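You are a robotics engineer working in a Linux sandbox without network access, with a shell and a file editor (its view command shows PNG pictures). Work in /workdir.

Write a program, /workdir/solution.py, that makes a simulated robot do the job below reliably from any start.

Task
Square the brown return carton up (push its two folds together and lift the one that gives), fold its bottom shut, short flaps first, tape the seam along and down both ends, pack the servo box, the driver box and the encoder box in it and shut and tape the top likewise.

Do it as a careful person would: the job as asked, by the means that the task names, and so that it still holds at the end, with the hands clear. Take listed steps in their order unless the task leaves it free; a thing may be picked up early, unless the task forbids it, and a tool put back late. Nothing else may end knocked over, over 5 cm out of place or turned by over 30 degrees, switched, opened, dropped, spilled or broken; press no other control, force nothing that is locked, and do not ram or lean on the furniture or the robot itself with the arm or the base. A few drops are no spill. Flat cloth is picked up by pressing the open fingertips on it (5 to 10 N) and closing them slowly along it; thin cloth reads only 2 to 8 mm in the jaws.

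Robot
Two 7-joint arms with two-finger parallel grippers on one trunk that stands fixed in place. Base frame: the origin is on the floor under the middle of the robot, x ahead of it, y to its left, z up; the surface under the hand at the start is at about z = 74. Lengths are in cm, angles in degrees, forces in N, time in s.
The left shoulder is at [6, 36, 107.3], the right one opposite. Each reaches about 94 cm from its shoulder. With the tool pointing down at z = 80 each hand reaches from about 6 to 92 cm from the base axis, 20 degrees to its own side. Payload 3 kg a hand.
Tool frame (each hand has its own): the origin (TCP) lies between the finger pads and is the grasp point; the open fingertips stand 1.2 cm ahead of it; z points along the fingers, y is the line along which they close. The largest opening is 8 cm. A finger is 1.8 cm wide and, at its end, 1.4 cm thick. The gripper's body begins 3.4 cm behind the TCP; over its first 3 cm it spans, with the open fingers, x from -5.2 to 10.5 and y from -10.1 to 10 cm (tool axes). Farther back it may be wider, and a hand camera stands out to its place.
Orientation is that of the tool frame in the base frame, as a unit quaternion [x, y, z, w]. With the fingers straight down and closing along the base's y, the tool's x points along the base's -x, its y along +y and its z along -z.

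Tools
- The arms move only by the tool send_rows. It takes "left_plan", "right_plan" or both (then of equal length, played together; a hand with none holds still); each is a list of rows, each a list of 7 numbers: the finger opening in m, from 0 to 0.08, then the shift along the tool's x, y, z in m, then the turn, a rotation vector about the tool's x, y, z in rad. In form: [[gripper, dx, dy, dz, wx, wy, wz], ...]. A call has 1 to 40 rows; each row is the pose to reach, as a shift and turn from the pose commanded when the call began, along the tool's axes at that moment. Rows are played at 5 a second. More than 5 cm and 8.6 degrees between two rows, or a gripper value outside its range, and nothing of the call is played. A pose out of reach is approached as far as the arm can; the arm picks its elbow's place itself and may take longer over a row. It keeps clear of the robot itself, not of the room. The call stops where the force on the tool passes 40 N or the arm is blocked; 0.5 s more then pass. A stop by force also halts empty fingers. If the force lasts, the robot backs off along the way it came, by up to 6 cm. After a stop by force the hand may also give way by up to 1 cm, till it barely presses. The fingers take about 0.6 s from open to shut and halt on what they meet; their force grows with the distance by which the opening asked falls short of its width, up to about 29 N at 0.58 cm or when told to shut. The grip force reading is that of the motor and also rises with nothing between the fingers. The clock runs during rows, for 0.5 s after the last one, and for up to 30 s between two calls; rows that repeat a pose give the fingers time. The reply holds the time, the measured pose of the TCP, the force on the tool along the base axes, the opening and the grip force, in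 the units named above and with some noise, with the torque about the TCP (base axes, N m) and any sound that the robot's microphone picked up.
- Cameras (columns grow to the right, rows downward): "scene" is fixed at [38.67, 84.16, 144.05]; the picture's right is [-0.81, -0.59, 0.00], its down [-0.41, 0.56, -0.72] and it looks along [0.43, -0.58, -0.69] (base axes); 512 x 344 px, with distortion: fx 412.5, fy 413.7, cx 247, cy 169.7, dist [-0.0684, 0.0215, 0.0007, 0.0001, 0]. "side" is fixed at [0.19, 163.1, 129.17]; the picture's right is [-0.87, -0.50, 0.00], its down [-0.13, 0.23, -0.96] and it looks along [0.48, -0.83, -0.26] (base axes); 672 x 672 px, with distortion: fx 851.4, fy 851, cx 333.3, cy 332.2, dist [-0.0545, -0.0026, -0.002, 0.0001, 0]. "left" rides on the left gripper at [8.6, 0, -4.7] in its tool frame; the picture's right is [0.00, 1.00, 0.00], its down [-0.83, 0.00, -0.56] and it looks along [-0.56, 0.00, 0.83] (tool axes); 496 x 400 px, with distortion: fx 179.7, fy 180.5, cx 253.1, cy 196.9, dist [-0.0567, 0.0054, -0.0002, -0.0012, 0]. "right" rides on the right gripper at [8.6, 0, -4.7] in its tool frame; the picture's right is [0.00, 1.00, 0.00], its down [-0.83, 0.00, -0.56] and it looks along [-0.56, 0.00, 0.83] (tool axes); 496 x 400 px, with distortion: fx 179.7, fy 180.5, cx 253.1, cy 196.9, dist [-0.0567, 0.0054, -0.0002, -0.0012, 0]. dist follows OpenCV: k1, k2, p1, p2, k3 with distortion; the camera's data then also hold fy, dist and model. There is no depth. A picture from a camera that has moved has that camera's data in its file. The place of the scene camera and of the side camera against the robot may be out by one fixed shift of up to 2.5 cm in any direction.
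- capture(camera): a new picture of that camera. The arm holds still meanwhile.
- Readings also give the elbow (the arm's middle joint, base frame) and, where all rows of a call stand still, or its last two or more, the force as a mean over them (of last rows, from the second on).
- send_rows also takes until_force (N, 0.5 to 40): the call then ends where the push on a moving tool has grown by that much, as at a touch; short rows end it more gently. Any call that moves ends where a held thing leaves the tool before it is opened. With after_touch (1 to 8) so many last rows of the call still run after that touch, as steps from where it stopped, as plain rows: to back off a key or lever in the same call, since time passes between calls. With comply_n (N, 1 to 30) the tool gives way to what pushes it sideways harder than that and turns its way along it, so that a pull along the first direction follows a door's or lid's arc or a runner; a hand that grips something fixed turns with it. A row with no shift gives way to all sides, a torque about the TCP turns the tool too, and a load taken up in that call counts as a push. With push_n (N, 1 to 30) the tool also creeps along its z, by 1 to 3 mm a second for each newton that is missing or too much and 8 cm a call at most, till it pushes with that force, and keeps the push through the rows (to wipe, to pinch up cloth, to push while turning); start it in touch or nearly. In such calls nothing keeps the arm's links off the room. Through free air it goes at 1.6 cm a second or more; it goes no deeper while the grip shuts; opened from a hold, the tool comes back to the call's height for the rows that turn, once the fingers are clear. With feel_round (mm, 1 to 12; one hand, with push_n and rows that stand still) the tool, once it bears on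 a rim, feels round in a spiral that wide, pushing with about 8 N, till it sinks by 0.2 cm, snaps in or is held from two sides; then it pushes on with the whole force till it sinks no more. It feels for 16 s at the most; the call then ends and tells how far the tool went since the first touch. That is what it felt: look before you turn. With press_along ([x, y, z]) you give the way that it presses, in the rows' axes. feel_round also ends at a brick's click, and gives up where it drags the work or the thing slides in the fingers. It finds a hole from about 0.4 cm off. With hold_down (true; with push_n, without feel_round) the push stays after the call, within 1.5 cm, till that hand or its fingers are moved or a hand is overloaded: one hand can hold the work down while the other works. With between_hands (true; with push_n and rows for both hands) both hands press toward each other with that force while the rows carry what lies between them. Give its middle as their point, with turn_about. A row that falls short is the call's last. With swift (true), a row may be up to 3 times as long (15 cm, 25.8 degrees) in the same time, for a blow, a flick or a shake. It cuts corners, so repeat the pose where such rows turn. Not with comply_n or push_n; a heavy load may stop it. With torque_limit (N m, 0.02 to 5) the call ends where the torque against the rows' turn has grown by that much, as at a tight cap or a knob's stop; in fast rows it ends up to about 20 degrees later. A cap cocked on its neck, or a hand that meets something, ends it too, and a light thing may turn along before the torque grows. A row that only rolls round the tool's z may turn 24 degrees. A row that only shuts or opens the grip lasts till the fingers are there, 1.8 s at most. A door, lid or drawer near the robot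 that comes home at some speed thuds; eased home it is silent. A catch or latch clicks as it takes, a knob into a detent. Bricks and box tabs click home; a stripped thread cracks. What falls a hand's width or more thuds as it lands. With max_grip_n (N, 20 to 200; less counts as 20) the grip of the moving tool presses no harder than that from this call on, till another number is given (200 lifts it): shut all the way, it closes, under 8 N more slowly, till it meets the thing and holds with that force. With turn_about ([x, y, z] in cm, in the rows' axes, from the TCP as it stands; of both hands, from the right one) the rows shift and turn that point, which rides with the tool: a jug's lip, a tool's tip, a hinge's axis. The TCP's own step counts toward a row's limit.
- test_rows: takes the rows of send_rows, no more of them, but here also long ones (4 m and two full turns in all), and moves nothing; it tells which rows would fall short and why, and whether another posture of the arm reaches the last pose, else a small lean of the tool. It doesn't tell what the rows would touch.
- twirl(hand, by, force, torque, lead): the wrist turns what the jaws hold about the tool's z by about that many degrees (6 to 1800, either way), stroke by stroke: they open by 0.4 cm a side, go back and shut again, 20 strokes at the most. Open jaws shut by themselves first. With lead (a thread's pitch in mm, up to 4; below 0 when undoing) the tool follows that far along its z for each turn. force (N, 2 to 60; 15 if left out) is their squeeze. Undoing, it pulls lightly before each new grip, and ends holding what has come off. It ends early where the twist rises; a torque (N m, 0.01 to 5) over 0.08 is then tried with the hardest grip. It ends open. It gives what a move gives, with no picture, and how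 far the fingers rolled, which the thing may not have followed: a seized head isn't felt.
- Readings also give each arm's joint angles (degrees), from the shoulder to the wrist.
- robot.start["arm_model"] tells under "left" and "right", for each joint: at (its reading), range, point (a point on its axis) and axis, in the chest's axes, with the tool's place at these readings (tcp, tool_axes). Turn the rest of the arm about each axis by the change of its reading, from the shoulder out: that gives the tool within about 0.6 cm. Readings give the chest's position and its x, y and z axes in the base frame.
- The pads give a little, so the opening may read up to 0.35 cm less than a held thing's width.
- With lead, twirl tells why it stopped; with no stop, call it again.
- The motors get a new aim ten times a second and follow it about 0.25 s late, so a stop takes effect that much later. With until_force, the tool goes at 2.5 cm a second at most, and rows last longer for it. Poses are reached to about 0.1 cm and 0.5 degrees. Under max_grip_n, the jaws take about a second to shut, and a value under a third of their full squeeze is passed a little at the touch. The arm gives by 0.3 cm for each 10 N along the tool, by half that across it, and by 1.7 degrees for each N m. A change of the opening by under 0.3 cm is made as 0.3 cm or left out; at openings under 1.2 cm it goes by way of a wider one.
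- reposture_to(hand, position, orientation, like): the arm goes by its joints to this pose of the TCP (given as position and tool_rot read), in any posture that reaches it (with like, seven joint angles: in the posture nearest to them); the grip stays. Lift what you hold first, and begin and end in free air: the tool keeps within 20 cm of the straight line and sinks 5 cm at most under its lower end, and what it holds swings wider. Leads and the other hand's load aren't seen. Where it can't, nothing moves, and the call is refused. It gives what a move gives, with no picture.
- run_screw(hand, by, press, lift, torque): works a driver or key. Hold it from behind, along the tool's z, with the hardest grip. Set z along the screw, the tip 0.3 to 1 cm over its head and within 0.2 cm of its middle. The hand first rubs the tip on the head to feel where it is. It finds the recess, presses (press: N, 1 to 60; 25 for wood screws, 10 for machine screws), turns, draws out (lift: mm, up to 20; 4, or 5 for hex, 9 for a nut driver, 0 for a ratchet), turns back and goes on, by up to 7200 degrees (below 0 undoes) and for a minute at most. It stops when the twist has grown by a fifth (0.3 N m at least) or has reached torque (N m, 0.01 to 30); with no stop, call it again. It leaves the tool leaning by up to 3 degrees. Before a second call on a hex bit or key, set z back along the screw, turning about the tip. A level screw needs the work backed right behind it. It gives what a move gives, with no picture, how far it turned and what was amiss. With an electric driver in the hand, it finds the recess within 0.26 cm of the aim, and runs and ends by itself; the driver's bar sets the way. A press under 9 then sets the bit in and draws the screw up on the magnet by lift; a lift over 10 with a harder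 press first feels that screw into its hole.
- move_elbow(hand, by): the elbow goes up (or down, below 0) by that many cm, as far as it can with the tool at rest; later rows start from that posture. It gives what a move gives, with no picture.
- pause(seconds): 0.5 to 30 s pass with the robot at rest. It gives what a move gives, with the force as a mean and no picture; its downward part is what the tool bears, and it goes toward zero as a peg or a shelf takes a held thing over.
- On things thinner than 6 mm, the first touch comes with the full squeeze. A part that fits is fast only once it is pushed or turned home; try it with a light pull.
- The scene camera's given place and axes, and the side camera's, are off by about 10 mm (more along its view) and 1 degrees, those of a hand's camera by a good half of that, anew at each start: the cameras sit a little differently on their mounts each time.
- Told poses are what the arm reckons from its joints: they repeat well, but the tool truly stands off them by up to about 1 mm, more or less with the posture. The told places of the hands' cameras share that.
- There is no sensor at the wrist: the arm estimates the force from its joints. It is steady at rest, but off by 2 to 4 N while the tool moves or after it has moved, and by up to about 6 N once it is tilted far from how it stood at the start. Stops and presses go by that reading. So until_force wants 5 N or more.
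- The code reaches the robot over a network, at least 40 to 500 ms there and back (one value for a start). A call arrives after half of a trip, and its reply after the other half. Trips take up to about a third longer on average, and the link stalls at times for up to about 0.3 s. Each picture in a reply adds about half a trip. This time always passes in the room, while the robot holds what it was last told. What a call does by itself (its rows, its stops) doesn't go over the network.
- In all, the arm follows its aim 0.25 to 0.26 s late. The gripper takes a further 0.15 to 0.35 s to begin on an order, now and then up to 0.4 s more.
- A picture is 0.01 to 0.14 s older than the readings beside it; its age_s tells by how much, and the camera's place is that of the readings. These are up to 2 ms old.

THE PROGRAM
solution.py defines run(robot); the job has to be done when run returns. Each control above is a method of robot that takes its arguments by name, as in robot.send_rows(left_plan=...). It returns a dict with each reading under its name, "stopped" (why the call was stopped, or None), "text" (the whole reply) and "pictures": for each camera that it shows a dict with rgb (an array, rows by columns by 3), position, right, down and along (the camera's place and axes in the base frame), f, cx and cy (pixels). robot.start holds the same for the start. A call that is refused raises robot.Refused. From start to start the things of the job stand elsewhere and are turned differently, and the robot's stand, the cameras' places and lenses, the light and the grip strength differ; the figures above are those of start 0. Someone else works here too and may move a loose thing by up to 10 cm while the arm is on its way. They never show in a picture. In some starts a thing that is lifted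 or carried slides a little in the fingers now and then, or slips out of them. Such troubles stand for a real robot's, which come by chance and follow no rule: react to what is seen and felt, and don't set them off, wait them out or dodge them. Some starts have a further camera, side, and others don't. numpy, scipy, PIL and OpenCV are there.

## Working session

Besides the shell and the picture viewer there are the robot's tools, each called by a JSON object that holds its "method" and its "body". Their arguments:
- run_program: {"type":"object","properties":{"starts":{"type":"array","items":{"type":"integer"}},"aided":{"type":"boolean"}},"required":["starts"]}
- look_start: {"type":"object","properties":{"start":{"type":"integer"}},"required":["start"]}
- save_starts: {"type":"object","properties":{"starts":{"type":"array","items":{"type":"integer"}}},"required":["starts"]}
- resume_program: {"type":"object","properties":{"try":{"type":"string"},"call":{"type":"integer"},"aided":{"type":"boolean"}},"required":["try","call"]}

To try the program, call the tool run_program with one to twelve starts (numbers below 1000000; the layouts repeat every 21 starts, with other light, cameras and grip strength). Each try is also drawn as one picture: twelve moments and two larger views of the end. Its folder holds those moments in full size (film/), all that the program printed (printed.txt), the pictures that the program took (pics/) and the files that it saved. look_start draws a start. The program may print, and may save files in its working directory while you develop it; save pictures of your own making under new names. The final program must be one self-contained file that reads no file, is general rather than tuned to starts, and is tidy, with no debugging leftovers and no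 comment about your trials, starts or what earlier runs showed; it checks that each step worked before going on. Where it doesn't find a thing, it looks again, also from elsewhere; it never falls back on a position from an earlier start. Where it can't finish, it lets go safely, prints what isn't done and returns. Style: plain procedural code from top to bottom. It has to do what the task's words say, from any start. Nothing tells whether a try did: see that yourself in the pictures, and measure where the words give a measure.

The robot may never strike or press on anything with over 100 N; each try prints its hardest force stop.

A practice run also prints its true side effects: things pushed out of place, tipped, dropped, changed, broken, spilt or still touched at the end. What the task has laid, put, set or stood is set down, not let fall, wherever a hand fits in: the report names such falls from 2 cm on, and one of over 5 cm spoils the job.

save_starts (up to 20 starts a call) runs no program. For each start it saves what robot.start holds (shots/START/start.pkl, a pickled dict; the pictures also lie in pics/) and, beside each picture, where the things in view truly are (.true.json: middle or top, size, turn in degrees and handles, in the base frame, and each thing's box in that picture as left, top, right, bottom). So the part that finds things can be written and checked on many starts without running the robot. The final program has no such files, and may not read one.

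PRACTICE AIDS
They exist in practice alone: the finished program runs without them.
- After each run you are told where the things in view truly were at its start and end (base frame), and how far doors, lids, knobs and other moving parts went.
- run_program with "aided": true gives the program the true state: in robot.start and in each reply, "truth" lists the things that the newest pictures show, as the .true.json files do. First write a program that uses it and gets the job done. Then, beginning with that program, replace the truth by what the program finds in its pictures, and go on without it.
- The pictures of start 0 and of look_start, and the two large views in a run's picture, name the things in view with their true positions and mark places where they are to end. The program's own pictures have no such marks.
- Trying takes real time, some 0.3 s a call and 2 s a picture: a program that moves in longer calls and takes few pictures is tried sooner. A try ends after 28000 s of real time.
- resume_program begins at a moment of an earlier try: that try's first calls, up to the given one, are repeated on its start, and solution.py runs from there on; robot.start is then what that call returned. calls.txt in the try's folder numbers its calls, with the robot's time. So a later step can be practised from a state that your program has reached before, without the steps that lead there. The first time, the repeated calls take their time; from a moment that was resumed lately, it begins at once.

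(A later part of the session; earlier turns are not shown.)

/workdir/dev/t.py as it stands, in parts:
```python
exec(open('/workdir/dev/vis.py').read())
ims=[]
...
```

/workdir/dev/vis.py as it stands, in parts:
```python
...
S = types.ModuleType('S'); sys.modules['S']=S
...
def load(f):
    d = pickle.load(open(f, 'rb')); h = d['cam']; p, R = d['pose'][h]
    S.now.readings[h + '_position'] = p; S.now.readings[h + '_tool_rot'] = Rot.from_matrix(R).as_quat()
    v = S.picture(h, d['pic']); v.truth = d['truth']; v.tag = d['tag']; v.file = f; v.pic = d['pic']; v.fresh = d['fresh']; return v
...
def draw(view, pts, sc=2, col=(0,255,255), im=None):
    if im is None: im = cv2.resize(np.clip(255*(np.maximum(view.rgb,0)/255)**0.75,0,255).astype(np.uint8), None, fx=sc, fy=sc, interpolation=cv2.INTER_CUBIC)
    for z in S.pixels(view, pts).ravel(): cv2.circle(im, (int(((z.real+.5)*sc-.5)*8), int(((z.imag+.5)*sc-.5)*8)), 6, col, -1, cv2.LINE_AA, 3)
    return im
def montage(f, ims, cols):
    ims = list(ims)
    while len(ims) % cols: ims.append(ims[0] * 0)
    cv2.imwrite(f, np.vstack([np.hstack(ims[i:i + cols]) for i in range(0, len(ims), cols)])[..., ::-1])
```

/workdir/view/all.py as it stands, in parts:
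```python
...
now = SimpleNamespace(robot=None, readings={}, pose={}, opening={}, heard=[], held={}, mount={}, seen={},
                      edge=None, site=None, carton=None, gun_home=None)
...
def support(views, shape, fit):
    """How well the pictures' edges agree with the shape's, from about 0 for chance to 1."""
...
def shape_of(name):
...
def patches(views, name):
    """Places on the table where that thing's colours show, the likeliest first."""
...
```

```bash
cd /workdir && cat src/c_job.py
```

```text
# ------------------------------------------------------------------ the boxes

def box_axes(camera_yaw, raise_camera, roll=0.0):
    """Tool axes with the camera toward that yaw and raised, then rolled about the camera's heading."""
    side = heading(camera_yaw)
    return turned(side, roll) @ leaning(-side, raise_camera, side)


def box_grip(hand, box, height, tilts):
    """The first grip across the box, among those tilts, that the hand reaches, or None."""
    yaws = sorted((box.yaw, box.yaw + 180), key=lambda yaw: abs(wrapped(yaw - 180 + 45 * SIDE[hand])))
    for raise_camera, roll in tilts:
        for yaw in yaws:
            pose = tips_at(at_height(box.centre, height), box_axes(yaw, raise_camera, roll))
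            if within_reach(hand, pose) and within_reach(hand, shifted(pose, 8 * Z)):
                return SimpleNamespace(pose=pose, yaw=yaw, raise_camera=raise_camera)
    return None


def pick_up(hand, name, pose, width):
    """Comes down with open jaws to that pose and shuts them on a thing of that width."""
    now.opening[hand] = min(width + (2.8 if name == GUN else 2.2), 8.0)
    travel(hand, shifted(pose, 5 * Z), pose[0][2] + 10)
    if move(hand, pose, step=0.5, until_force=12):
        raise Trouble('the fingers came down on the ' + name)
    if abs(set_jaws(hand, 0.0, max_grip=200 if name == GUN else 20) - width) > 0.5:
        set_jaws(hand, width + 2.2)
        raise Trouble('the jaws missed the ' + name)
    now.held[hand] = SimpleNamespace(name=name, pose=pose, width=width)


def release(hand, gap):
    set_jaws(hand, now.held.pop(hand).width + gap)


def put_down(hand, pose, height):
    """Carries what the hand holds to that pose, lifted by that height, and leaves it there."""
    name = now.held[hand].name
    move(hand, *over_the_top(hand, shifted(pose, 1.2 * Z), pose[0][2] + height), step=2.5, turn=5)
    move(hand, pose, step=0.4, until_force=14)
    release(hand, 2.2)
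    move(hand, shifted(now.pose[hand], 8 * Z))
    now.seen[name] = thing_at(pose[0] + 4 * (name == GUN) * X, 0.0)


def shift_box(name, box):
    """Sets a box down beside the work, its length pointing away from the robot."""
    hand = hand_for(box.centre)
    height = TABLE + max(1.5, BOXES[name][2] - 2.2)
    tilts = sorted(((up, roll) for up in (0, 10, 20, 30, -10) for roll in (0, 8, -8, 16, -16)),
                   key=lambda tilt: abs(tilt[0]) + 2 * abs(tilt[1]))
    grip = box_grip(hand, box, height, tilts)
    if grip is None:
        raise Trouble('the %s is out of reach' % name)
    axes = box_axes(0 if abs(wrapped(grip.yaw)) < 90 else 180, grip.raise_camera)
    pick_up(hand, name, grip.pose, BOXES[name][1])
    put_down(hand, tips_at(at_height(free_place(hand, name, box), height + 0.1), axes), 5.0)


def free_place(hand, name, box):
    """The nearest place beside the work that is clear of the other boxes."""
    if hand == 'right':
        return np.array([now.site[0] - 3, -18.5, 0.0])
    places = [np.array([now.site[0] + x, y, 0.0]) for x in (-1, 6, 13) for y in range(58, 78, 3)]
    others = [now.seen[other].centre for other in BOXES if other != name and other in now.seen]
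    places = [place for place in places if all(np.linalg.norm(place - other) > 11.5 for other in others)]
    return min(places, key=lambda place: np.linalg.norm(place - box.centre) + 3 * place[0])


def in_the_way(name, box):
    length, width, _ = BOXES[name]
    half_x = (length * abs(cos(box.yaw)) + width * abs(sin(box.yaw))) / 2
    half_y = (length * abs(sin(box.yaw)) + width * abs(cos(box.yaw))) / 2
    beside = box.centre[1] - SITE_Y
    if beside < 0:
        return beside + half_y > -33.0
    return beside - half_y < (30.0 if box.centre[0] - half_x < now.site[0] + 13 else 22.0)


def move_aside(name):
    if name in now.seen and not in_the_way(name, now.seen[name]):
        return
    box = find(name)
    if in_the_way(name, box):
        shift_box(name, box)
        if in_the_way(name, find(name)):
            raise Trouble('the %s is still in the way' % name)
    rest(hand_for(box.centre))


# Along the carton from its middle, the hand's roll, and the fingertips' height over the carton's floor.
PACKING = {'servo box': (5.3, 22, 3.7), 'driver box': (-5.7, -16, 3.1), 'encoder box': (-0.9, -3, 3.75)}


def pack(name):
    """Lowers a box into the carton, lying across it, until the hand's body is nearly on the rim."""
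    along, roll, height = PACKING[name]
    carton = look_at_carton('top', SPREAD)
    rest_both()
    for _ in range(2):
        box = find(name)
        hand = hand_for(box.centre)
        grip = box_grip(hand, box, TABLE + BOXES[name][2] - 1.05, [(9, 0)])
        if grip:
            break
        shift_box(name, box)
    else:
        raise Trouble('the %s is out of reach' % name)
    pick_up(hand, name, grip.pose, BOXES[name][1])
    down = tips_at(at_height(carton.centre + along * carton.along + 0.4 * carton.across, FLOOR + height),
                   box_axes(yaw_of(carton.across), 9, roll))
    above = at_height(down[0], RIM['top'] + 10), down[1]
    move(hand, shifted(grip.pose, Z), step=0.5)
    move(hand, (at_height(grip.pose[0], above[0][2]), grip.pose[1]), above, step=3, turn=6)
    move(hand, down, step=0.5, until_force=9)
    if now.pose[hand][0][2] > down[0][2] + 1.2:
        raise Trouble('the %s did not go into the carton' % name)
    release(hand, 0.6)
    move(hand, shifted(now.pose[hand], 2 * Z - down[1][:, 2]), step=0.6)
    move(hand, shifted(now.pose[hand], 12 * Z), step=2)
    now.seen.pop(name)
    look_down(hand, carton.centre, 5, 24)
    rest(hand)


# ------------------------------------------------------------------ the tape gun

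GUN_GRIP = np.array([-4.3, -1.8, 0.0])    # in the gun's frame: x to its head, z up while it lies
GUN_ROLLER = np.array([14.15, -5.15, 0.0])
GUN_HEIGHT = TABLE + 2.9
GUN_IN_HAND = turned(Y, 17.5) @ DOWN    # the gun's weight swings its handle up against the camera


def gun_grip(gun):
    axes = turned(Z, gun.yaw)
    return at_height(gun.centre + axes @ GUN_GRIP, GUN_HEIGHT), axes @ leaning(-X, 16.5, -X)


def take_gun():
    gun = find(GUN)
    pick_up('right', GUN, gun_grip(gun), 2.25)
    now.gun_home = now.gun_home or gun
    move('right', shifted(now.pose['right'], 2.5 * Z), step=0.5)


def lay_gun(place):
    put_down('right', gun_grip(place), 2.5)
    gun = find(GUN)
    rest('right')
    if np.linalg.norm(gun.centre - place.centre) > 2.5 or abs(wrapped(gun.yaw - place.yaw)) > 12:
        raise Trouble('the tape gun does not lie where it should')


def gun_park():
    return thing_at([now.site[0] + 13, -7.5], 0.0)


def park_gun():
    take_gun()
    lay_gun(gun_park())


def roller_at(point, seam, slope):
    """The right hand's pose with the gun's roller there and its handle sloping from upright toward seam."""
    head = -Z * cos(slope) - seam * sin(slope)
    back = -seam * cos(slope) + Z * sin(slope)
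    gun_axes = np.column_stack([head, back, np.cross(head, back)])
    return point - gun_axes @ (GUN_ROLLER - GUN_GRIP), gun_axes @ GUN_IN_HAND.T


# ------------------------------------------------------------------ squaring and turning the carton

def drag_flat():
    """Slides the flat carton to the site, with its bottom flaps toward the robot."""
    for _ in range(4):
        flat = find(FLAT)
        turn = wrapped(-90 - flat.yaw)
        if abs(turn) < 3 and np.linalg.norm(flat.centre - now.site) < 1.5:
            return flat
        end = DOWN if turn > -100 else turned(Z, 180) @ DOWN
        start = turned(Z, -turn) @ end
        travel('left', tips_at(at_height(flat.centre, TABLE + 2.8), start), TABLE + 14)
        if not move('left', tips_at(at_height(flat.centre, TABLE), start), until_force=6):
            raise Trouble('the flat carton was not felt')
        height = now.pose['left'][0][2] - 0.4
        on_the_way = [(at_height(now.site, height), start)] if abs(turn) > 40 else []
        move('left', (at_height(flat.centre, height), start), *on_the_way, (at_height(now.site, height), end),
             step=1.5, turn=4)
        move('left', shifted(now.pose['left'], 12 * Z))
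        now.seen[FLAT] = thing_at(now.site, -90.0)
    raise Trouble('the flat carton would not slide to its place')


def on_folds(flat, angle, gap, lift=0.0):
    """Both hands at the folds of the tube when it is opened by that angle; gap is left at each fold."""
    e = heading(flat.yaw)
    tip_up = np.interp(angle, [85, 100, 135], [0, 8, 22])
    to_left = LENGTH * (Z * sin(tip_up) - e * cos(tip_up))
    to_right = WIDTH * (e * cos(angle - tip_up) + Z * sin(angle - tip_up))
    corner = at_height(flat.centre, TABLE + BOARD) + e * ((LENGTH + WIDTH) / 2 - WIDTH * cos(min(angle, 60)))
    line = unit(to_right - to_left)
    left = corner + to_left - gap * line + np.interp(angle, [30, 90], [0, 0.8]) * (1 - tip_up / 22) * Z
    right = corner + to_right + gap * line + (lift - np.interp(angle, [2, 40], [0.18, 0])) * Z
    left_axes = leaning(-e, np.interp(angle, [10, 35, 75, 100, 135], [6, 22, 26, 42, 62]), -e)
    right_axes = leaning(e, np.interp(angle, [8, 40, 100], [12, 22, 42]), -e)
    return (tips_at(left + FINGER_WIDTH / 2 * left_axes[:, 0], left_axes),
            tips_at(right - FINGER_WIDTH / 2 * right_axes[:, 0], right_axes))


def feel_table(hand, pose):
    """Touches the table under that pose; tells how much higher it lies than reckoned."""
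    lowest = (pose[0] + TIP * pose[1][:, 2])[2] - FINGER_WIDTH / 2 * abs(pose[1][2, 0])
    touching = shifted(pose, (TABLE - lowest) * Z)
    move(hand, shifted(touching, 0.5 * Z), step=1.5)
    touched = move(hand, shifted(touching, -0.6 * Z), step=0.07, until_force=6)
    error = measured(hand)[0][2] - touching[0][2]
    move(hand, shifted(touching, (error + 0.3) * Z))
    if not touched or abs(error) > 0.45:
        raise Trouble('the table was not felt beside the fold')
    return error


def square_up():
    """Pushes the folds together, lifts the right one and bends the creases past square, so that they stay."""
    def hands(angle, gap, lift=0.0):
        return [shifted(pose, error * Z) for pose, error in zip(on_folds(flat, angle, gap, lift), errors)]

    def sweep(start, end):
        move_both(*[hands(angle, np.interp(angle, [10, 40, 90], [-0.9, -0.6, -0.3]))
                    for angle in np.linspace(start, end, int(abs(end - start) / 3) + 2)[1:]])

    def squeeze():
        return (force('right') - force('left') - free) @ heading(flat.yaw) / 2

    flat = drag_flat()
    rest_both()
    now.opening.update(left=4.0, right=4.0)
    travel_both(both_shifted(on_folds(flat, 2, 1.5), 5 * Z), TABLE + 16)
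    errors = [feel_table(hand, pose) for hand, pose in zip(HANDS, on_folds(flat, 2, 1.5))]
    move_both(hands(2, 1.1), step=0.2)
    free = force('right') - force('left')
    move_both(hands(2, -0.4), hands(2, -0.6, 1.0), hands(2, -0.8, 1.2), step=0.2)
    move_both(hands(2, -1.2, 1.3), step=0.1)
    if not 4 < squeeze() < 22:
        raise Trouble('the folds did not give')
    sweep(8, 40)
    if squeeze() < 3:
        raise Trouble('a fold slipped from the fingers')
    sweep(40, 135)
    sweep(135, 86)
    left, right = hands(70, 2.5)
    move_both((shifted(left, 2 * Z), shifted(right, 3 * Z)), step=1)
    del now.seen[FLAT]
    if abs(check_carton('open').shear) > 16:
        raise Trouble('the carton sprang back')


def roll_over(carton, start, end, rolls, lean=8.0, opening=4.0, lift=5.0):
    """Holds the carton between both hands at its short walls and rolls it a quarter turn away from the robot.

    start and end are the places of the middle between the hands before and after.
    """
    along = carton.along

    def hands(middle, half, roll):
        return [tips_at(middle + out * (half + FINGER_WIDTH / 2 * sin(lean)),
                        turned(along, roll) @ leaning(out, 90 - lean, Z)) for out in (along, -along)]

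    half = LENGTH / 2 + BOARD
    now.opening.update(left=opening, right=opening)
    travel_both(hands(start + 12 * Z, half + 3.5, rolls[0]))
    move_both(hands(start, half + 2.5, rolls[0]), step=3)
    move_both(hands(start, half + 0.8, rolls[0]), step=0.6)
    before = force('left') - force('right')
    for squeeze in np.arange(0.1, 1.4, 0.2):
        move_both(hands(start, half - squeeze, rolls[0]), step=0.4)
        if (force('left') - force('right') - before) @ along / 2 > 7:
            break
    else:
        raise Trouble('the carton was not felt between the hands')
    move_both(*[hands(start + (end + Z - start) * k + Z * lift * sin(180 * k) ** 0.6, half - squeeze,
                      np.interp(k, [0.05, 0.9], rolls)) for k in np.linspace(0, 1, 25)[1:]])
    move_both(hands(end, half - squeeze, rolls[1]), step=0.3)
    move_both(hands(end, half + 2.5, rolls[1]), step=0.7)
    move_both(hands(end + 14 * Z, half + 4, rolls[1]))


def stand_bottom_up():
    tube = look_at_carton('open')
    roll_over(tube, at_height(tube.centre, TABLE + 10), at_height(now.site + 2.63 * X, TABLE + 11.6), (-45, 45))
    check_carton('bottom', UNFOLDED)


def lay_on_wall():
    carton = look_at_carton('bottom', SHUT)
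    roll_over(carton, at_height(carton.centre - 2.6 * carton.across, TABLE + 11.6), at_height(now.site, TABLE + 10),
              (-45, 45))
    check_carton('half shut')


def stand_upright():
    carton = look_at_carton('half shut')
    roll_over(carton, at_height(carton.centre - 1.6 * carton.across, TABLE + 10.9),
              at_height(now.site + 3.5 * X, TABLE + 6.9), (-78, 12), lean=14, opening=2.5, lift=3.5)
    check_carton('top', UNFOLDED)


# ------------------------------------------------------------------ the flaps

def on_flap(hinge, out, fold, lean, radius, camera_side, faces=(-FINGER_WIDTH / 2, FINGER_WIDTH / 2), board=BOARD):
    """The pose in which a finger bears from the side out on a flap that is folded in by that angle.

    faces tells how far the finger's outer and inner face lie inward of the tool's axis.
    """
    up_flap, off_flap = Z * cos(fold) - out * sin(fold), out * cos(fold) + Z * sin(fold)
    up_finger, inward = Z * cos(lean) + out * sin(lean), Z * sin(lean) - out * cos(lean)
    outer, inner = faces
    if fold < -lean:
        tips = FLAP * up_flap - (FLAP - radius) * up_finger - inner * inward
    elif fold < 90 - lean:
        tips = radius * up_flap - inner * inward
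    else:
        tips = (radius - inner + outer) * up_flap - outer * inward
    return tips_at(hinge + board * off_flap + tips, leaning(out, lean, camera_side))


def arc(start, end):
    return np.linspace(start, end, int(abs(end - start) / 6) + 2)


def fold_short_flaps(carton, most):
    """Bends both short flaps in past square, each with the inner finger of an open hand."""
    flaps = hinges(carton, carton.state, short=True)
    start = min(*carton.folds[:2], 10) - 8

    def hands(fold, gap=0.0):
        return [shifted(on_flap(hinge, out, fold, np.interp(fold, [120, 170], [20, 3]),
                                np.interp(fold, [-30, 0], [5.2, 4.4]), -carton.across,
                                faces=(4.0, 4.0 + FINGER_THICKNESS)), gap * out) for hinge, out in flaps]

    now.opening.update(left=8.0, right=8.0)
    travel_both(hands(start, 1.5))
    move_both(*[hands(fold) for fold in arc(start, most)], step=1)
    move_both(*[hands(fold) for fold in arc(most, 50)], step=1.5)
    move_both(both_shifted(hands(50), 8 * Z))


def on_long_flap(hand, carton, end, fold, gap=0.0):
    hinge, out = hinges(carton, end, short=False)[HANDS.index(hand)]
    lean = np.interp(fold, [20, 80], [5, 22]) if hand == 'left' else np.interp(fold, [0, 60], [42, 52])
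    return shifted(on_flap(hinge, out, fold, lean, np.interp(fold, [20, 80], [5.2, 4.2]), out), gap * out)


def fold_long_flaps_together(carton):
    def hands(fold, gap=0.0):
        return [on_long_flap(hand, carton, 'bottom', fold, gap) for hand in HANDS]

    now.opening.update(left=8.0, right=8.0)
    travel_both(hands(0, 1.8))
    move_both(*[hands(fold) for fold in arc(0, 45)], step=0.8)
    move_both(*[hands(fold) for fold in arc(45, 92)], step=0.8)
    move_both(*[hands(fold) for fold in arc(92, 30)], step=1.5)
    move_both(both_shifted(hands(30), 6 * Z))


def fold_long_flaps_in_turn(carton):
    """The left hand holds both short flaps down while the right folds the near flap; then the far one."""
    far, near = np.minimum(carton.folds[2:], 10) - 8
    hold = tips_at(at_height(carton.centre + 4.3 * carton.across, RIM['top']), tool_axes(-Z, carton.across))
    now.opening.update(left=8.0, right=8.0)
    travel_both([shifted(hold, 7 * Z), on_long_flap('right', carton, 'top', near, 1.5)], RIM['top'] + 12)
    move('left', hold, step=0.8)
    move('right', *[on_long_flap('right', carton, 'top', fold) for fold in arc(near, 92)], step=1)
    move('left', shifted(hold, 3 * Z), step=1.5)
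    travel('left', on_long_flap('left', carton, 'top', far, 1.5), RIM['top'] + 9)
    move('left', *[on_long_flap('left', carton, 'top', fold) for fold in arc(far, 92)], step=1)
    move_both(*[[on_long_flap(hand, carton, 'top', fold) for hand in HANDS] for fold in arc(92, 25)], step=1.5)
    move_both(both_shifted([now.pose[hand] for hand in HANDS], 6 * Z))


def shut_bottom():
    carton = look_at_carton('bottom', UNFOLDED)
    if max(carton.folds[2:]) < 20:
        fold_short_flaps(carton, 170)
        carton = find_carton('bottom', (92, 92, 0, 0))
        if min(carton.folds[:2]) < 78:
            raise Trouble('the short flaps did not stay down')
    fold_long_flaps_together(carton)
    check_folds('bottom', FOLDED, 20)


def shut_top():
    carton = look_at_carton('top', SPREAD)
    if max(carton.folds[2:]) < 15:
        fold_short_flaps(carton, 120)
        carton = find_carton('top', (48, 48, *SPREAD[2:]))
        if min(carton.folds[:2]) < 30:
            raise Trouble('the short flaps did not stay in')
    fold_long_flaps_in_turn(carton)
    check_folds('top', FOLDED, 15)


def check_folds(end, folds, least):
    if min(check_carton(end, folds).folds[2:]) < least:
        raise Trouble('the long flaps did not stay in')


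def inside_flap(hinge, out, spread):
    """The pose in which the fingers bear from inside on a flap that is spread by that angle."""
    return on_flap(hinge, -out, spread, -np.interp(spread, [20, 110], [18, 0]),
                   np.interp(spread, [20, 100], [5.3, 4.4]), out, board=0.0)


def spread_short_flaps(carton):
    def hands(spread):
        return [inside_flap(hinge, out, spread) for hinge, out in hinges(carton, 'top', short=True)]

    now.opening.update(left=8.0, right=8.0)
    travel_both(hands(-10), RIM['top'] + 11)
    move_both(*[hands(spread) for spread in arc(-10, 138)], step=1)
    move_both(*[hands(spread) for spread in arc(138, 55)], step=1.5)
    move_both(both_shifted(hands(55), 8 * Z))


def spread_long_flaps(carton):
    def hands(spread):
        return [inside_flap(hinge + 4.5 * SIDE[hand] * carton.along, out, spread)
                for hand, (hinge, out) in zip(HANDS, hinges(carton, 'top', short=False))]

    rest_both()
    for hand, pose in zip(HANDS, hands(-10)):
        travel(hand, pose, RIM['top'] + 11)
    move_both(*[hands(spread) for spread in arc(-10, 108)], step=1)
    move_both(*[hands(spread) for spread in arc(108, 30)], step=1.5)
    move_both(both_shifted(hands(30), 7 * Z))


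def open_top():
    """Bends the top flaps outward, so that a hand gets down to the rim."""
    carton = look_at_carton('top', UNFOLDED)
    if max(carton.folds[:2]) > -40:
        spread_short_flaps(carton)
        carton = find_carton('top', (*SPREAD[:2], 0, 0))
    if max(carton.folds[2:]) > -35:
        spread_long_flaps(carton)
    if max(check_carton('top', SPREAD).folds) > -35:
        raise Trouble('the top flaps did not stay open')


# ------------------------------------------------------------------ taping

TAPE_YAW = 170.0
GUN_WAIT = np.array([66.0, -24.0, 104.0])


def end_hold(carton, height):
    """The left hand's open fingers on both long flaps, near one end of the seam."""
    return tips_at(at_height(carton.centre + 7 * carton.along, height), leaning(carton.along, 30, carton.along))


def side_hold(carton, height, aside):
    """The left hand's fingers that far beside the seam."""
    return tips_at(at_height(carton.centre + aside * carton.across - 1.5 * carton.along, height),
                   leaning(carton.across, 40, carton.across))


def press_flaps(carton, height):
    now.opening['left'] = 8.0
    travel('left', end_hold(carton, height + 5.5), height + 9)
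    move('left', end_hold(carton, height), step=0.6)


def lift_off():
    move('left', shifted(now.pose['left'], 6 * Z), step=1.2)


def slide_carton(carton, height, *places):
    """Presses on the long flaps and slides the carton through those places, each a centre and a yaw."""
    press_flaps(carton, height)
    poses = []
    for centre, yaw in places:
        count = int(max(math.dist(centre, carton.centre), abs(yaw - carton.yaw) / 4)) + 1
        steps = np.linspace([*carton.centre, carton.yaw], [*centre, yaw], count + 1)[1:]
        poses += [end_hold(thing_at(step[:3], step[3]), height) for step in steps]
        carton = thing_at(centre, yaw)
    move('left', *poses)
    lift_off()


def run_tape(carton, top):
    """Rolls the tape up the far wall, along the seam and down the near wall, and tears it off."""
    wall = LENGTH / 2 + BOARD + 1.1
    at = np.array([-wall - 3.0, 5.0, 20.0, 0.0])    # along the seam, over the top, slope, beside the seam

    def pose(x, z, slope, aside):
        yaw = np.interp(x, [-9, 9], [min(carton.yaw, 164), max(carton.yaw, 176)])
        return roller_at(at_height(carton.centre + x * carton.along + aside * carton.across, top + z),
                         heading(yaw), slope)

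    def roll(*goals, step=0.7):
        poses = []
        for goal in goals:
            goal = np.r_[goal, at[len(goal):]]
            count = int(max(math.dist(at[:2], goal[:2]) / step, abs(goal[2] - at[2]) / 5)) + 1
            poses += [pose(*point) for point in np.linspace(at, goal, count + 1)[1:]]
            at[:] = goal
        move('right', *poses)

    def lay(points, inward):
        """Presses along the points; where no tape is heard to unroll, again, deeper or to one side."""
        points = np.array([(*point, at[3]) for point in points])
        inward, aside = np.array([*inward, 0, 0]), np.array([0, 0, 0, 1])
        for i in range(len(points) - 1):
            for change in (0, 0.35 * inward, 0.35 * inward + 1.2 * aside, 0.35 * inward - 1.2 * aside):
                start, end = points[i:i + 2] + change
                if not np.allclose(at, start):
                    roll(at - (1.2 if i or np.any(change) else 0) * inward, start - 1.2 * inward, step=1.2)
                now.heard.clear()
                roll(start, end)
                if 'rip' in now.heard:
                    points += change
                    break

    move('right', pose(*at), step=3, turn=6)
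    roll((-wall - 2.0, 0.0, -5), (-wall - 1.2, -6.3, -5), step=1.5)
    lay([(-wall + 1.6, z, -5) for z in (-6.3, -3.5, -0.6)], (1, 0))
    roll((-wall + 0.5, -0.3, -5), (-wall + 0.4, 1.0, -5), (-wall + 0.7, 2.1, 0), (-9.5, 2.1, 5))
    lay([(x, 0.85, 7) for x in (-9.5, -6.5, -3.5)], (0, -1))
    hold = side_hold(carton, top, 5.7)
    move('left', shifted(now.pose['left'], 3 * Z + carton.along), step=1.5)
    move('left', shifted(now.pose['left'], 3 * Z + 10 * carton.across), shifted(hold, 4 * Z + 2 * carton.across),
         shifted(hold, 1.2 * Z))
    move('left', hold, step=0.3)
    lay([(x, at[1], slope) for x, slope in ((-3.5, 7), (1.0, 10), (5.5, 10), (10.0, 10))], (0, -1))
    roll((11.3, 1.8, 15), (wall + 0.9, 1.2, 58), (wall + 0.9, -1.3, 84), step=1)
    move('left', side_hold(carton, top + 1.2, 5.7), side_hold(carton, top + 1.2, 0.5), step=1.2)
    move('left', side_hold(carton, top - 0.1, 0.5), step=0.3)
    lay([(wall - 0.65, z, slope) for z, slope in ((-1.3, 84), (-4.0, 88), (-7.0, 88))], (-1, 0))
    roll((wall + 2, -6.5, 88), (wall + 2, 0.0, 70), (wall + 1, 5.0, 50), step=1.5)
    lift_off()
    rest('left')
    roll((4.0, 6.0, 25), step=3)


def bare_spots(carton):
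    """The places along the seam and down both end walls where the pictures show no orange tape."""
    top, wall = RIM[carton.state] + BOARD, LENGTH / 2 + BOARD
    places = [(x, top, Z) for x in np.arange(-9, 10, 2)]
    places += [(side * wall, top - down, side * carton.along) for side in (-1, 1) for down in (1.3, 3.2)]
    bare, values = [], []
    for x, height, facing in places:
        point = at_height(carton.centre + x * carton.along, height)
        view = max(carton.views, key=lambda view: unit(view.eye - point) @ facing)
        yellow = colours_at(view, point + np.array([-5.5, -0.5, 0.5, 5.5])[:, None] * carton.across)[:, 2]
        values.append(yellow)
        if not min(yellow[1:3]) > min(yellow[[0, 3]]) + 0.15:
            bare.append(point)
    now.debug = np.array(values).T
    return bare


def tape_seam(end, last_y):
    """Slides the carton to where the gun reaches both ends, tapes it and slides it back to that y."""
    top = RIM[end] + BOARD / 2
    bench, back = np.array([max(now.site[0], 66.0), -2.0, 0.0]), np.array([now.site[0], last_y, 0.0])
    carton = look_at_carton(end, FOLDED)
    rest('left')
    take_gun()
    waiting = GUN_WAIT, now.pose['right'][1]
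    move('right', waiting, step=2.5)
    slide_carton(carton, top + 0.3, (bench, TAPE_YAW))
    carton = find_carton(end, FOLDED, bench, TAPE_YAW - 6)
    press_flaps(carton, top + 0.2)
    run_tape(carton, top)
    move('right', waiting, step=3, turn=6)
    carton = find_carton(end, SHUT, carton.centre, carton.yaw)
    slide_carton(carton, top + 0.05, (back, carton.yaw), (back, 88.0))
    carton = check_carton(end, SHUT, back)
    rest('left')
    if bare_spots(carton):
        print('bare')
    lay_gun(gun_park() if end == 'bottom' else now.gun_home)


# ------------------------------------------------------------------ the job

def let_go():
    """Puts back what a hand still holds and brings both hands up and out of the way."""
    for hand in HANDS:
        if hand in now.held and now.readings[hand + '_opening'] < 1:
            del now.held[hand]
        if hand not in now.held:
            rest(hand)
    for hand, held in list(now.held.items()):
        put_down(hand, held.pose, 24.0)
        rest(hand)


def steps():
    return [
        ('finding the table and the things', find_table),
        *[('moving the %s aside' % name, partial(move_aside, name)) for name in BOXES],
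        ('laying the tape gun ready', park_gun),
        ('squaring the carton up', square_up),
        ('standing it bottom up', stand_bottom_up),
        ('folding its bottom shut', shut_bottom),
        ('taping its bottom', partial(tape_seam, 'bottom', SITE_Y)),
        ('laying it on its wall', lay_on_wall),
        ('standing it upright', stand_upright),
        ('opening its top', open_top),
        *[('packing the ' + name, partial(pack, name)) for name in BOXES],
        ('folding its top shut', shut_top),
        ('taping its top', lambda: tape_seam('top', max(SITE_Y, now.gun_home.centre[1] + 22))),
    ]
```

```bash
cd /workdir && cat dev/go dev/aid.py dev/drv.py dev/vis.py dev/lk.py dev/lg
```

```text
#!/usr/bin/env python3
"""go FROM TO [run] [tries]: builds the stage driver; with a run, its state before step FROM"""
import sys, glob, base64, pickle, ast
a = sys.argv[1:]; st = ''
if len(a) > 2 and a[2] != '-':
    raw = open(glob.glob('/workdir/runs/%s*/state_%02d.pkl' % (a[2], int(a[0])))[0], 'rb').read(); st = base64.b64encode(raw).decode(); print('resume at call', pickle.loads(raw)[0])
s = ''.join(open(f).read() for f in sorted(glob.glob('/workdir/src/*.py')) + ['/workdir/dev/aid.py', '/workdir/dev/drv.py'])
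s += 'FROM, TO, TRIES, STATE = %s, %s, %s, %r\n' % (a[0], a[1], a[3] if len(a) > 3 else 1, st)
ast.parse(s); open('/workdir/solution.py', 'w').write(s)

# ================= dev harness =================
import sys, pickle, os
np.set_printoptions(precision=2, suppress=True, linewidth=170)
DEV = SimpleNamespace(n=0, truth={}, quiet=False, log=open('log.txt', 'w', buffering=1), k=0, seen={})
def log(*a): print(*a, file=DEV.log)
def T(name):
    return DEV.truth.get(name) or DEV.truth.get('brown return carton ' + name)
def cstate():
    out = []
    for t in now.readings.get('truth') or []:
        n = t['name']
        if n == 'brown return carton': out.insert(0, 'C%s_y%.0f_t%s' % (','.join('%.1f' % v for v in t['centre']), t['yaw'], t.get('tilt')))
        elif n.startswith('brown') and 'now' in t and abs(t['now']) > 1.5 and 'back wall' not in n and 'right wall' not in n:
            out.append('%s=%.0f' % (''.join(w[0] for w in n.split()[3:5]), t['now']))
    moved = []
    for t in now.readings.get('truth') or []:
        n = t['name']
        if n == 'red tape gun' and now.readings['right_opening'] < 2.4 and t.get('handles'):
            p, R = measured('right'); c = R.T @ (np.array(t['centre']) - p); hd = R.T @ (np.array(t['handles'][0]) - p)
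            u = unit(c - hd - [0, 1.8, 0]); moved.append('sw%.1f,%.1f' % (math.degrees(math.atan2(u[2], -u[0])), c @ u - 4.3))
        elif not n.startswith('brown'):
            v = (tuple(t['centre']), t['yaw'], t.get('tilt'))
            if DEV.seen.setdefault(n, v) != v: moved.append('[%s_%s_y%.0f_t%s]' % (n[:5], ','.join('%.1f' % x for x in v[0]), v[1], v[2])); DEV.seen[n] = v
    return ' '.join(out[:1] + sorted(out[1:]) + moved)
_take = take
def take(reply):
    h0 = len(now.heard); _take(reply); DEV.n += 1
    for t in reply.get('truth') or []: DEV.truth[t['name']] = t
    f = sys._getframe(1); names = []
    while f and f.f_code.co_name != 'run':
        if f.f_code.co_name not in ('follow', 'move', 'move_both', 'travel', 'travel_both', 'take', 'photo', '_photo', 'set_jaws'): names.append('%s:%d' % (f.f_code.co_name, f.f_lineno))
        f = f.f_back
    r = now.readings
    if 'left_position' in reply and not DEV.quiet:
        f1 = lambda v: ','.join('%.1f' % x for x in v)
        fm = lambda v: ','.join('%.0f' % x for x in v)
        arms = ''
        for h in HANDS:
            v = np.r_[r[h + '_position'], np.array(r[h + '_force']) / 20, r[h + '_opening']]
            if np.abs(v - DEV.seen.get(h, 0)).max() > 0.15 or ''.join(names).startswith('raise_elbow'): arms += '%s%s F%s%s ' % (h[0].upper(), f1(r[h + '_position']), fm(r[h + '_force']), (' o%.2f' % v[6] if v[6] < 7.8 else '') + (' q%s' % fm(r[h + '_joint angles'][:3]) if abs(r[h + '_joint angles'][2]) > 20 else '')); DEV.seen[h] = v
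        cs = cstate().split(' '); new = [w for w in cs if w not in DEV.seen.get('cs', [])]; DEV.seen['cs'] = cs
        log('%d %s %s| %s %s %s' % (DEV.n, names[0] if names else '', arms, ' '.join(new), ' '.join(now.heard[h0:]), reply['stopped'] or ''))
        extra = [l for l in reply['text'].splitlines() if l.strip() and not l.startswith(('left_', 'right_', 'time', 'chest', 'heard', 'left joints', 'right joints', 'taken', 'stops so far')) and l != reply['stopped']]
        if extra and not reply['stopped']: log('   >>', ' / '.join(extra)[:260])
        for h in HANDS:
            q = r[h + '_joint angles']
            if abs(q[4]) > 160 or q[5] < -29 or q[6] > 115 or q[6] < -205 or q[3] < 32 or abs(q[1]) > 95 or abs(q[0]) > 160 or abs(q[2]) > 160: log('   limit?', h, q)
    return reply
_photo, _find, _find_carton, _fit_carton, _bare = photo, find, find_carton, fit_carton, bare_spots
def photo(hand):
    r = take(now.robot.capture(camera=hand)); pic = r['pictures'][hand]; f = sys._getframe(1); tag = 'x'
    while f:
        n = f.f_code.co_name
        if n == 'survey': tag = 'survey'; break
        if n == 'find' and 'name' in f.f_locals: tag = f.f_locals['name'].split()[0]; break
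        if n == 'carton_views': tag = f.f_locals['state'].split()[0]; break
        if n == 'pack': tag = 'inside'; break
        f = f.f_back
    DEV.k += 1
    pickle.dump(dict(pic=pic, tag=tag, cam=hand, truth=dict(DEV.truth), fresh=[t['name'] for t in r.get('truth') or []], pose={h: measured(h) for h in HANDS}, call=DEV.n, edge=now.edge, mount=dict(now.mount)), open('look_%03d_%s_%s.pkl' % (DEV.k, tag, hand), 'wb'))
    return picture(hand, pic)
def find(name):
    x = _find(name); t = T({GUN: 'red tape gun', FLAT: 'brown return carton'}.get(name, name)); err = ''
    if t: err = 'err %s %.1f' % ((x.centre - t['centre'] - 7 * (name == FLAT) * heading(t['yaw']))[:2], wrapped(x.yaw - t['yaw'], 180 if name in BOXES else 360))
    log('   found', name, x.centre[:2], '%.0f s%.2f' % (x.yaw, x.score), err)
    return x
def true_carton(state):
    t = T('brown return carton'); yaw = 90 + wrapped(t['yaw'] - 90, 180)
    if yaw < 30: yaw += 180
    c = np.array(t['centre']); ac = np.cross(heading(yaw), Z)
    if state == 'bottom': c = c + 7.18 * ac
    if state == 'top': c = c - 7.18 * ac
    if T('left wall'): c = c - heading(t['yaw']) * 7 * sin(T('left wall')['now'] - 90)
    return thing_at(c, yaw)
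def fit_carton(views, state, expected, folds, reach):
    x = _fit_carton(views, state, expected, folds, reach); err = ''
    pickle.dump(dict(state=state, expected=(expected.centre, expected.yaw), folds=folds, reach=reach, looks=(DEV.k - 1, DEV.k)), open('fit_%03d.pkl' % DEV.k, 'wb'))
    if T('brown return carton'):
        t = true_carton(state); err = 'err %s %.1f' % ((x.centre - t.centre)[:2], x.yaw - t.yaw)
        if state in RIM: err += ' true %s' % [round((T('%s %s flap' % (n, state)) or {'now': 999})['now']) for n in ('left', 'right', *(('back', 'front') if state == 'bottom' else ('front', 'back')))]
    log('   carton', state, x.centre[:2], '%.0f sh%.0f s%.2f' % (x.yaw, x.shear, x.score), x.folds.round().astype(int), err)
    return x
def bare_spots(carton):
    b = _bare(carton); log('   bare', len(b), '\n', now.debug); return b
def begin(robot):
    now.robot = robot; now.readings.update(robot.start)
    for h in HANDS:
        now.pose[h] = measured(h); o = robot.start[h + '_opening']; now.opening[h] = 8.0 if o > 7.8 else o; now.mount[h] = np.zeros(6)
    for t in robot.start.get('truth') or []: DEV.truth[t['name']] = t
def mark(i, s):
    log('####', i, s, 't=%.0f' % now.readings['time'])
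    keep = {k: getattr(now, k) for k in ('held', 'mount', 'seen', 'edge', 'site', 'gun_home')}
    pickle.dump((DEV.n, keep), open('state_%02d.pkl' % i, 'wb'))
def run(robot):
    begin(robot)
    if STATE:
        import base64; DEV.n, keep = pickle.loads(base64.b64decode(STATE)); vars(now).update(keep)
    job = steps()
    try:
        for i in range(FROM, min(TO + 1, len(job))):
            for attempt in range(TRIES):
                try:
                    job[i][1](); mark(i + 1, job[i][0]); break
                except Trouble as e:
                    print('TROUBLE', i, DEV.n, str(e)[:120]); log('TROUBLE', e)
                    if attempt + 1 < TRIES: let_go()
            else: break
    except Exception as e:
        import traceback; log(traceback.format_exc()); print('CRASH', i, repr(e)[:150])
import types, glob, pickle, time, sys, numpy as np, cv2, os
from scipy.spatial.transform import Rotation as Rot
S = types.ModuleType('S'); sys.modules['S']=S
exec(compile(''.join(open(f).read() for f in sorted(glob.glob('/workdir/src/*.py'))),'/workdir/view/all.py','exec'), S.__dict__)
open('/workdir/view/all.py','w').write(''.join(open(f).read() for f in sorted(glob.glob('/workdir/src/*.py'))))
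np.set_printoptions(precision=2, suppress=True, linewidth=170)
S.now.mount.update(left=np.zeros(6), right=np.zeros(6))
def load(f):
    d = pickle.load(open(f, 'rb')); h = d['cam']; p, R = d['pose'][h]
    S.now.readings[h + '_position'] = p; S.now.readings[h + '_tool_rot'] = Rot.from_matrix(R).as_quat()
    v = S.picture(h, d['pic']); v.truth = d['truth']; v.tag = d['tag']; v.file = f; v.pic = d['pic']; v.fresh = d['fresh']; return v
def looks(run, pat='*'): return [load(f) for f in sorted(glob.glob('%s/look_*_%s.pkl' % (run, pat)))]
def calib(run):
    c = '/workdir/dev/mounts.pkl'; M = pickle.load(open(c, 'rb')) if os.path.exists(c) else {}
    k = run.split('start')[-1]
    if k not in M:
        for h in S.HANDS: S.calibrate(looks(run, 'survey_' + h)[:6])
        M[k] = dict(S.now.mount); pickle.dump(M, open(c, 'wb'))
    S.now.mount.update(M[k])
def draw(view, pts, sc=2, col=(0,255,255), im=None):
    if im is None: im = cv2.resize(np.clip(255*(np.maximum(view.rgb,0)/255)**0.75,0,255).astype(np.uint8), None, fx=sc, fy=sc, interpolation=cv2.INTER_CUBIC)
    for z in S.pixels(view, pts).ravel(): cv2.circle(im, (int(((z.real+.5)*sc-.5)*8), int(((z.imag+.5)*sc-.5)*8)), 6, col, -1, cv2.LINE_AA, 3)
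    return im
def montage(f, ims, cols):
    ims = list(ims)
    while len(ims) % cols: ims.append(ims[0] * 0)
    cv2.imwrite(f, np.vstack([np.hstack(ims[i:i + cols]) for i in range(0, len(ims), cols)])[..., ::-1])
#!/usr/bin/env python3
"""lk.py out.png scale cols look.pkl... : montage of saved looks"""
import sys, pickle, numpy as np, cv2
out, sc, cols = sys.argv[1], float(sys.argv[2]), int(sys.argv[3]); ims=[]
for f in sys.argv[4:]:
    im=pickle.load(open(f,'rb'))['pic']['rgb']; im=cv2.resize(im,None,fx=sc,fy=sc,interpolation=cv2.INTER_AREA if sc<1 else cv2.INTER_CUBIC).copy()
    cv2.putText(im,f.split('/')[-2][:3]+f.split('look')[-1][:-4],(2,12),0,.45,(255,255,0)); ims.append(im)
while len(ims)%cols: ims.append(ims[0]*0)
cv2.imwrite(out,np.vstack([np.hstack(ims[i:i+cols]) for i in range(0,len(ims),cols)])[...,::-1])
#!/bin/sh
# lg [n] : tail of the newest log
d=$(ls -d /workdir/runs/* | tail -1); [ -n "$2" ] && d=$(ls -d /workdir/runs/$2*)
sed -e 's/<<lambda>:[0-9]*//' -e 's/stopped in row \([0-9]*\) (\([a-z]*\) hand): the force on the tool changed.*/touch@\1/' -e 's/:[0-9]*<[a-z_]*:/:/' $d/log.txt | cut -c1-${W:-190} | tail -${1:-20}
```

```bash
cd /workdir && ls runs | tail -12 && ls runs/055_start0 | tr '\n' ' ' && grep -E "found|carton [a-z]|TROUBLE|####" runs/055_start0/log.txt; nproc; free -g | head -2
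```

```text
048_start6
049_start6
050_start6
051_start6
052_start6
053_start6
054_start0
054_start1
054_start2
054_start3
055_start0
055_start2
calls.txt film film.png log.txt look_001_survey_left.pkl look_002_survey_right.pkl look_003_survey_left.pkl look_004_survey_right.pkl look_005_survey_left.pkl look_006_survey_right.pkl look_007_survey_left.pkl look_008_survey_right.pkl look_009_survey_left.pkl look_010_survey_right.pkl look_011_survey_left.pkl look_012_survey_right.pkl look_013_driver_left.pkl look_014_driver_left.pkl look_015_driver_left.pkl look_016_driver_left.pkl look_017_encoder_right.pkl look_018_encoder_right.pkl look_019_encoder_right.pkl look_020_encoder_right.pkl look_021_survey_left.pkl look_022_survey_right.pkl look_023_survey_left.pkl look_024_survey_right.pkl look_025_survey_left.pkl look_026_survey_right.pkl look_027_survey_left.pkl look_028_survey_right.pkl look_029_survey_left.pkl look_030_survey_right.pkl look_031_survey_left.pkl look_032_survey_right.pkl look_033_encoder_right.pkl look_034_encoder_right.pkl look_035_tape_right.pkl look_036_tape_right.pkl look_037_tape_right.pkl look_038_tape_right.pkl look_039_flat_left.pkl look_040_flat_left.pkl look_041_flat_left.pkl look_042_flat_left.pkl look_043_survey_left.pkl look_044_survey_right.pkl look_045_survey_left.pkl look_046_survey_right.pkl look_047_survey_left.pkl look_048_survey_right.pkl look_049_survey_left.pkl look_050_survey_right.pkl look_051_survey_left.pkl look_052_survey_right.pkl look_053_survey_left.pkl look_054_survey_right.pkl look_055_flat_left.pkl look_056_flat_left.pkl look_057_survey_left.pkl look_058_survey_right.pkl look_059_survey_left.pkl look_060_survey_right.pkl look_061_survey_left.pkl look_062_survey_right.pkl look_063_survey_left.pkl look_064_survey_right.pkl look_065_survey_left.pkl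 look_066_survey_right.pkl look_067_survey_left.pkl look_068_survey_right.pkl look_069_flat_left.pkl look_070_flat_left.pkl look_071_survey_left.pkl look_072_survey_right.pkl look_073_survey_left.pkl look_074_survey_right.pkl look_075_survey_left.pkl look_076_survey_right.pkl look_077_survey_left.pkl look_078_survey_right.pkl look_079_survey_left.pkl look_080_survey_right.pkl look_081_survey_left.pkl look_082_survey_right.pkl look_083_survey_left.pkl look_084_survey_right.pkl look_085_survey_left.pkl look_086_survey_right.pkl look_087_survey_left.pkl look_088_survey_right.pkl look_089_survey_left.pkl look_090_survey_right.pkl look_091_survey_left.pkl look_092_survey_right.pkl look_093_survey_left.pkl look_094_survey_right.pkl pics printed.txt solution.py state_01.pkl state_02.pkl state_03.pkl state_04.pkl state_05.pkl #### 1 finding the table and the things t=24
#### 2 moving the servo box aside t=24
   found driver box [85.43 44.75] 25 s0.83 err [ 0.13 -0.05] -0.3
   found driver box [67.22 69.83] -0 s0.81 err [ 0.12 -0.07] -0.0
#### 3 moving the driver box aside t=69
   found encoder box [ 78.84 -17.73] 37 s0.74 err [-0.06  0.07] 0.1
   found encoder box [ 65.23 -18.5 ] -0 s0.68 err [-0.07 -0.  ] -0.2
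#### 4 moving the encoder box aside t=132
   found tape gun [84.7  -1.06] -6 s0.87 err [-0.1   0.04] -0.1
   found tape gun [81.18 -7.54] -0 s0.90 err [-0.12  0.06] -0.4
#### 5 laying the tape gun ready t=164
   found flat carton [72.47 21.69] -94 s0.84 err [ 0.16 -0.32] -0.1
TROUBLE the flat carton was not found
2
               total        used        free      shared  buff/cache   available
Mem:               3           0           3           0           0           3
```

```bash
cd /workdir && cat > dev/t3.py <<'EOF'
exec(open('/workdir/dev/vis.py').read())
import sys
run='/workdir/runs/055_start0'
fs=sorted(glob.glob(run+'/look_*encoder*'))
d=pickle.load(open(fs[-1],'rb')); S.now.mount.update(d['mount']); S.now.edge=d['edge']
ims=[]
for a,b in zip(fs[::2],fs[1::2]):
    vs=[load(a),load(b)]; t=vs[0].truth['encoder box']
    print(a[-22:], t['centre'], t['yaw'], [p[:2] for p in S.patches(vs,'encoder box')], S.support(vs,S.shape_of('encoder box'),np.r_[t['centre'][:2],t['yaw']]))
    ims+=[draw(v,np.array([t['centre']]),1) for v in vs]
montage('/workdir/view/a.png',ims,2)
EOF
python3 dev/t3.py
```

```text
_017_encoder_right.pkl [78.9, -17.8, 75.7] -143.0 [array([ 77.13, -16.5 ]), array([ 92.13, -39.5 ]), array([65.13,  0.  ]), array([104.13,  -6.5 ])] 0.7441745663000059
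_019_encoder_right.pkl [65.3, -18.5, 75.7] -180.0 [array([ 65.63, -16.5 ]), array([ 78.63, -36.  ]), array([56.63,  4.5 ])] 0.6668056357876119
_033_encoder_right.pkl [65.3, -18.5, 75.7] -180.0 [array([ 65.63, -16.5 ]), array([ 78.63, -36.  ]), array([78.63, -7.5 ]), array([56.63,  4.5 ])] 0.6629625960911825
```

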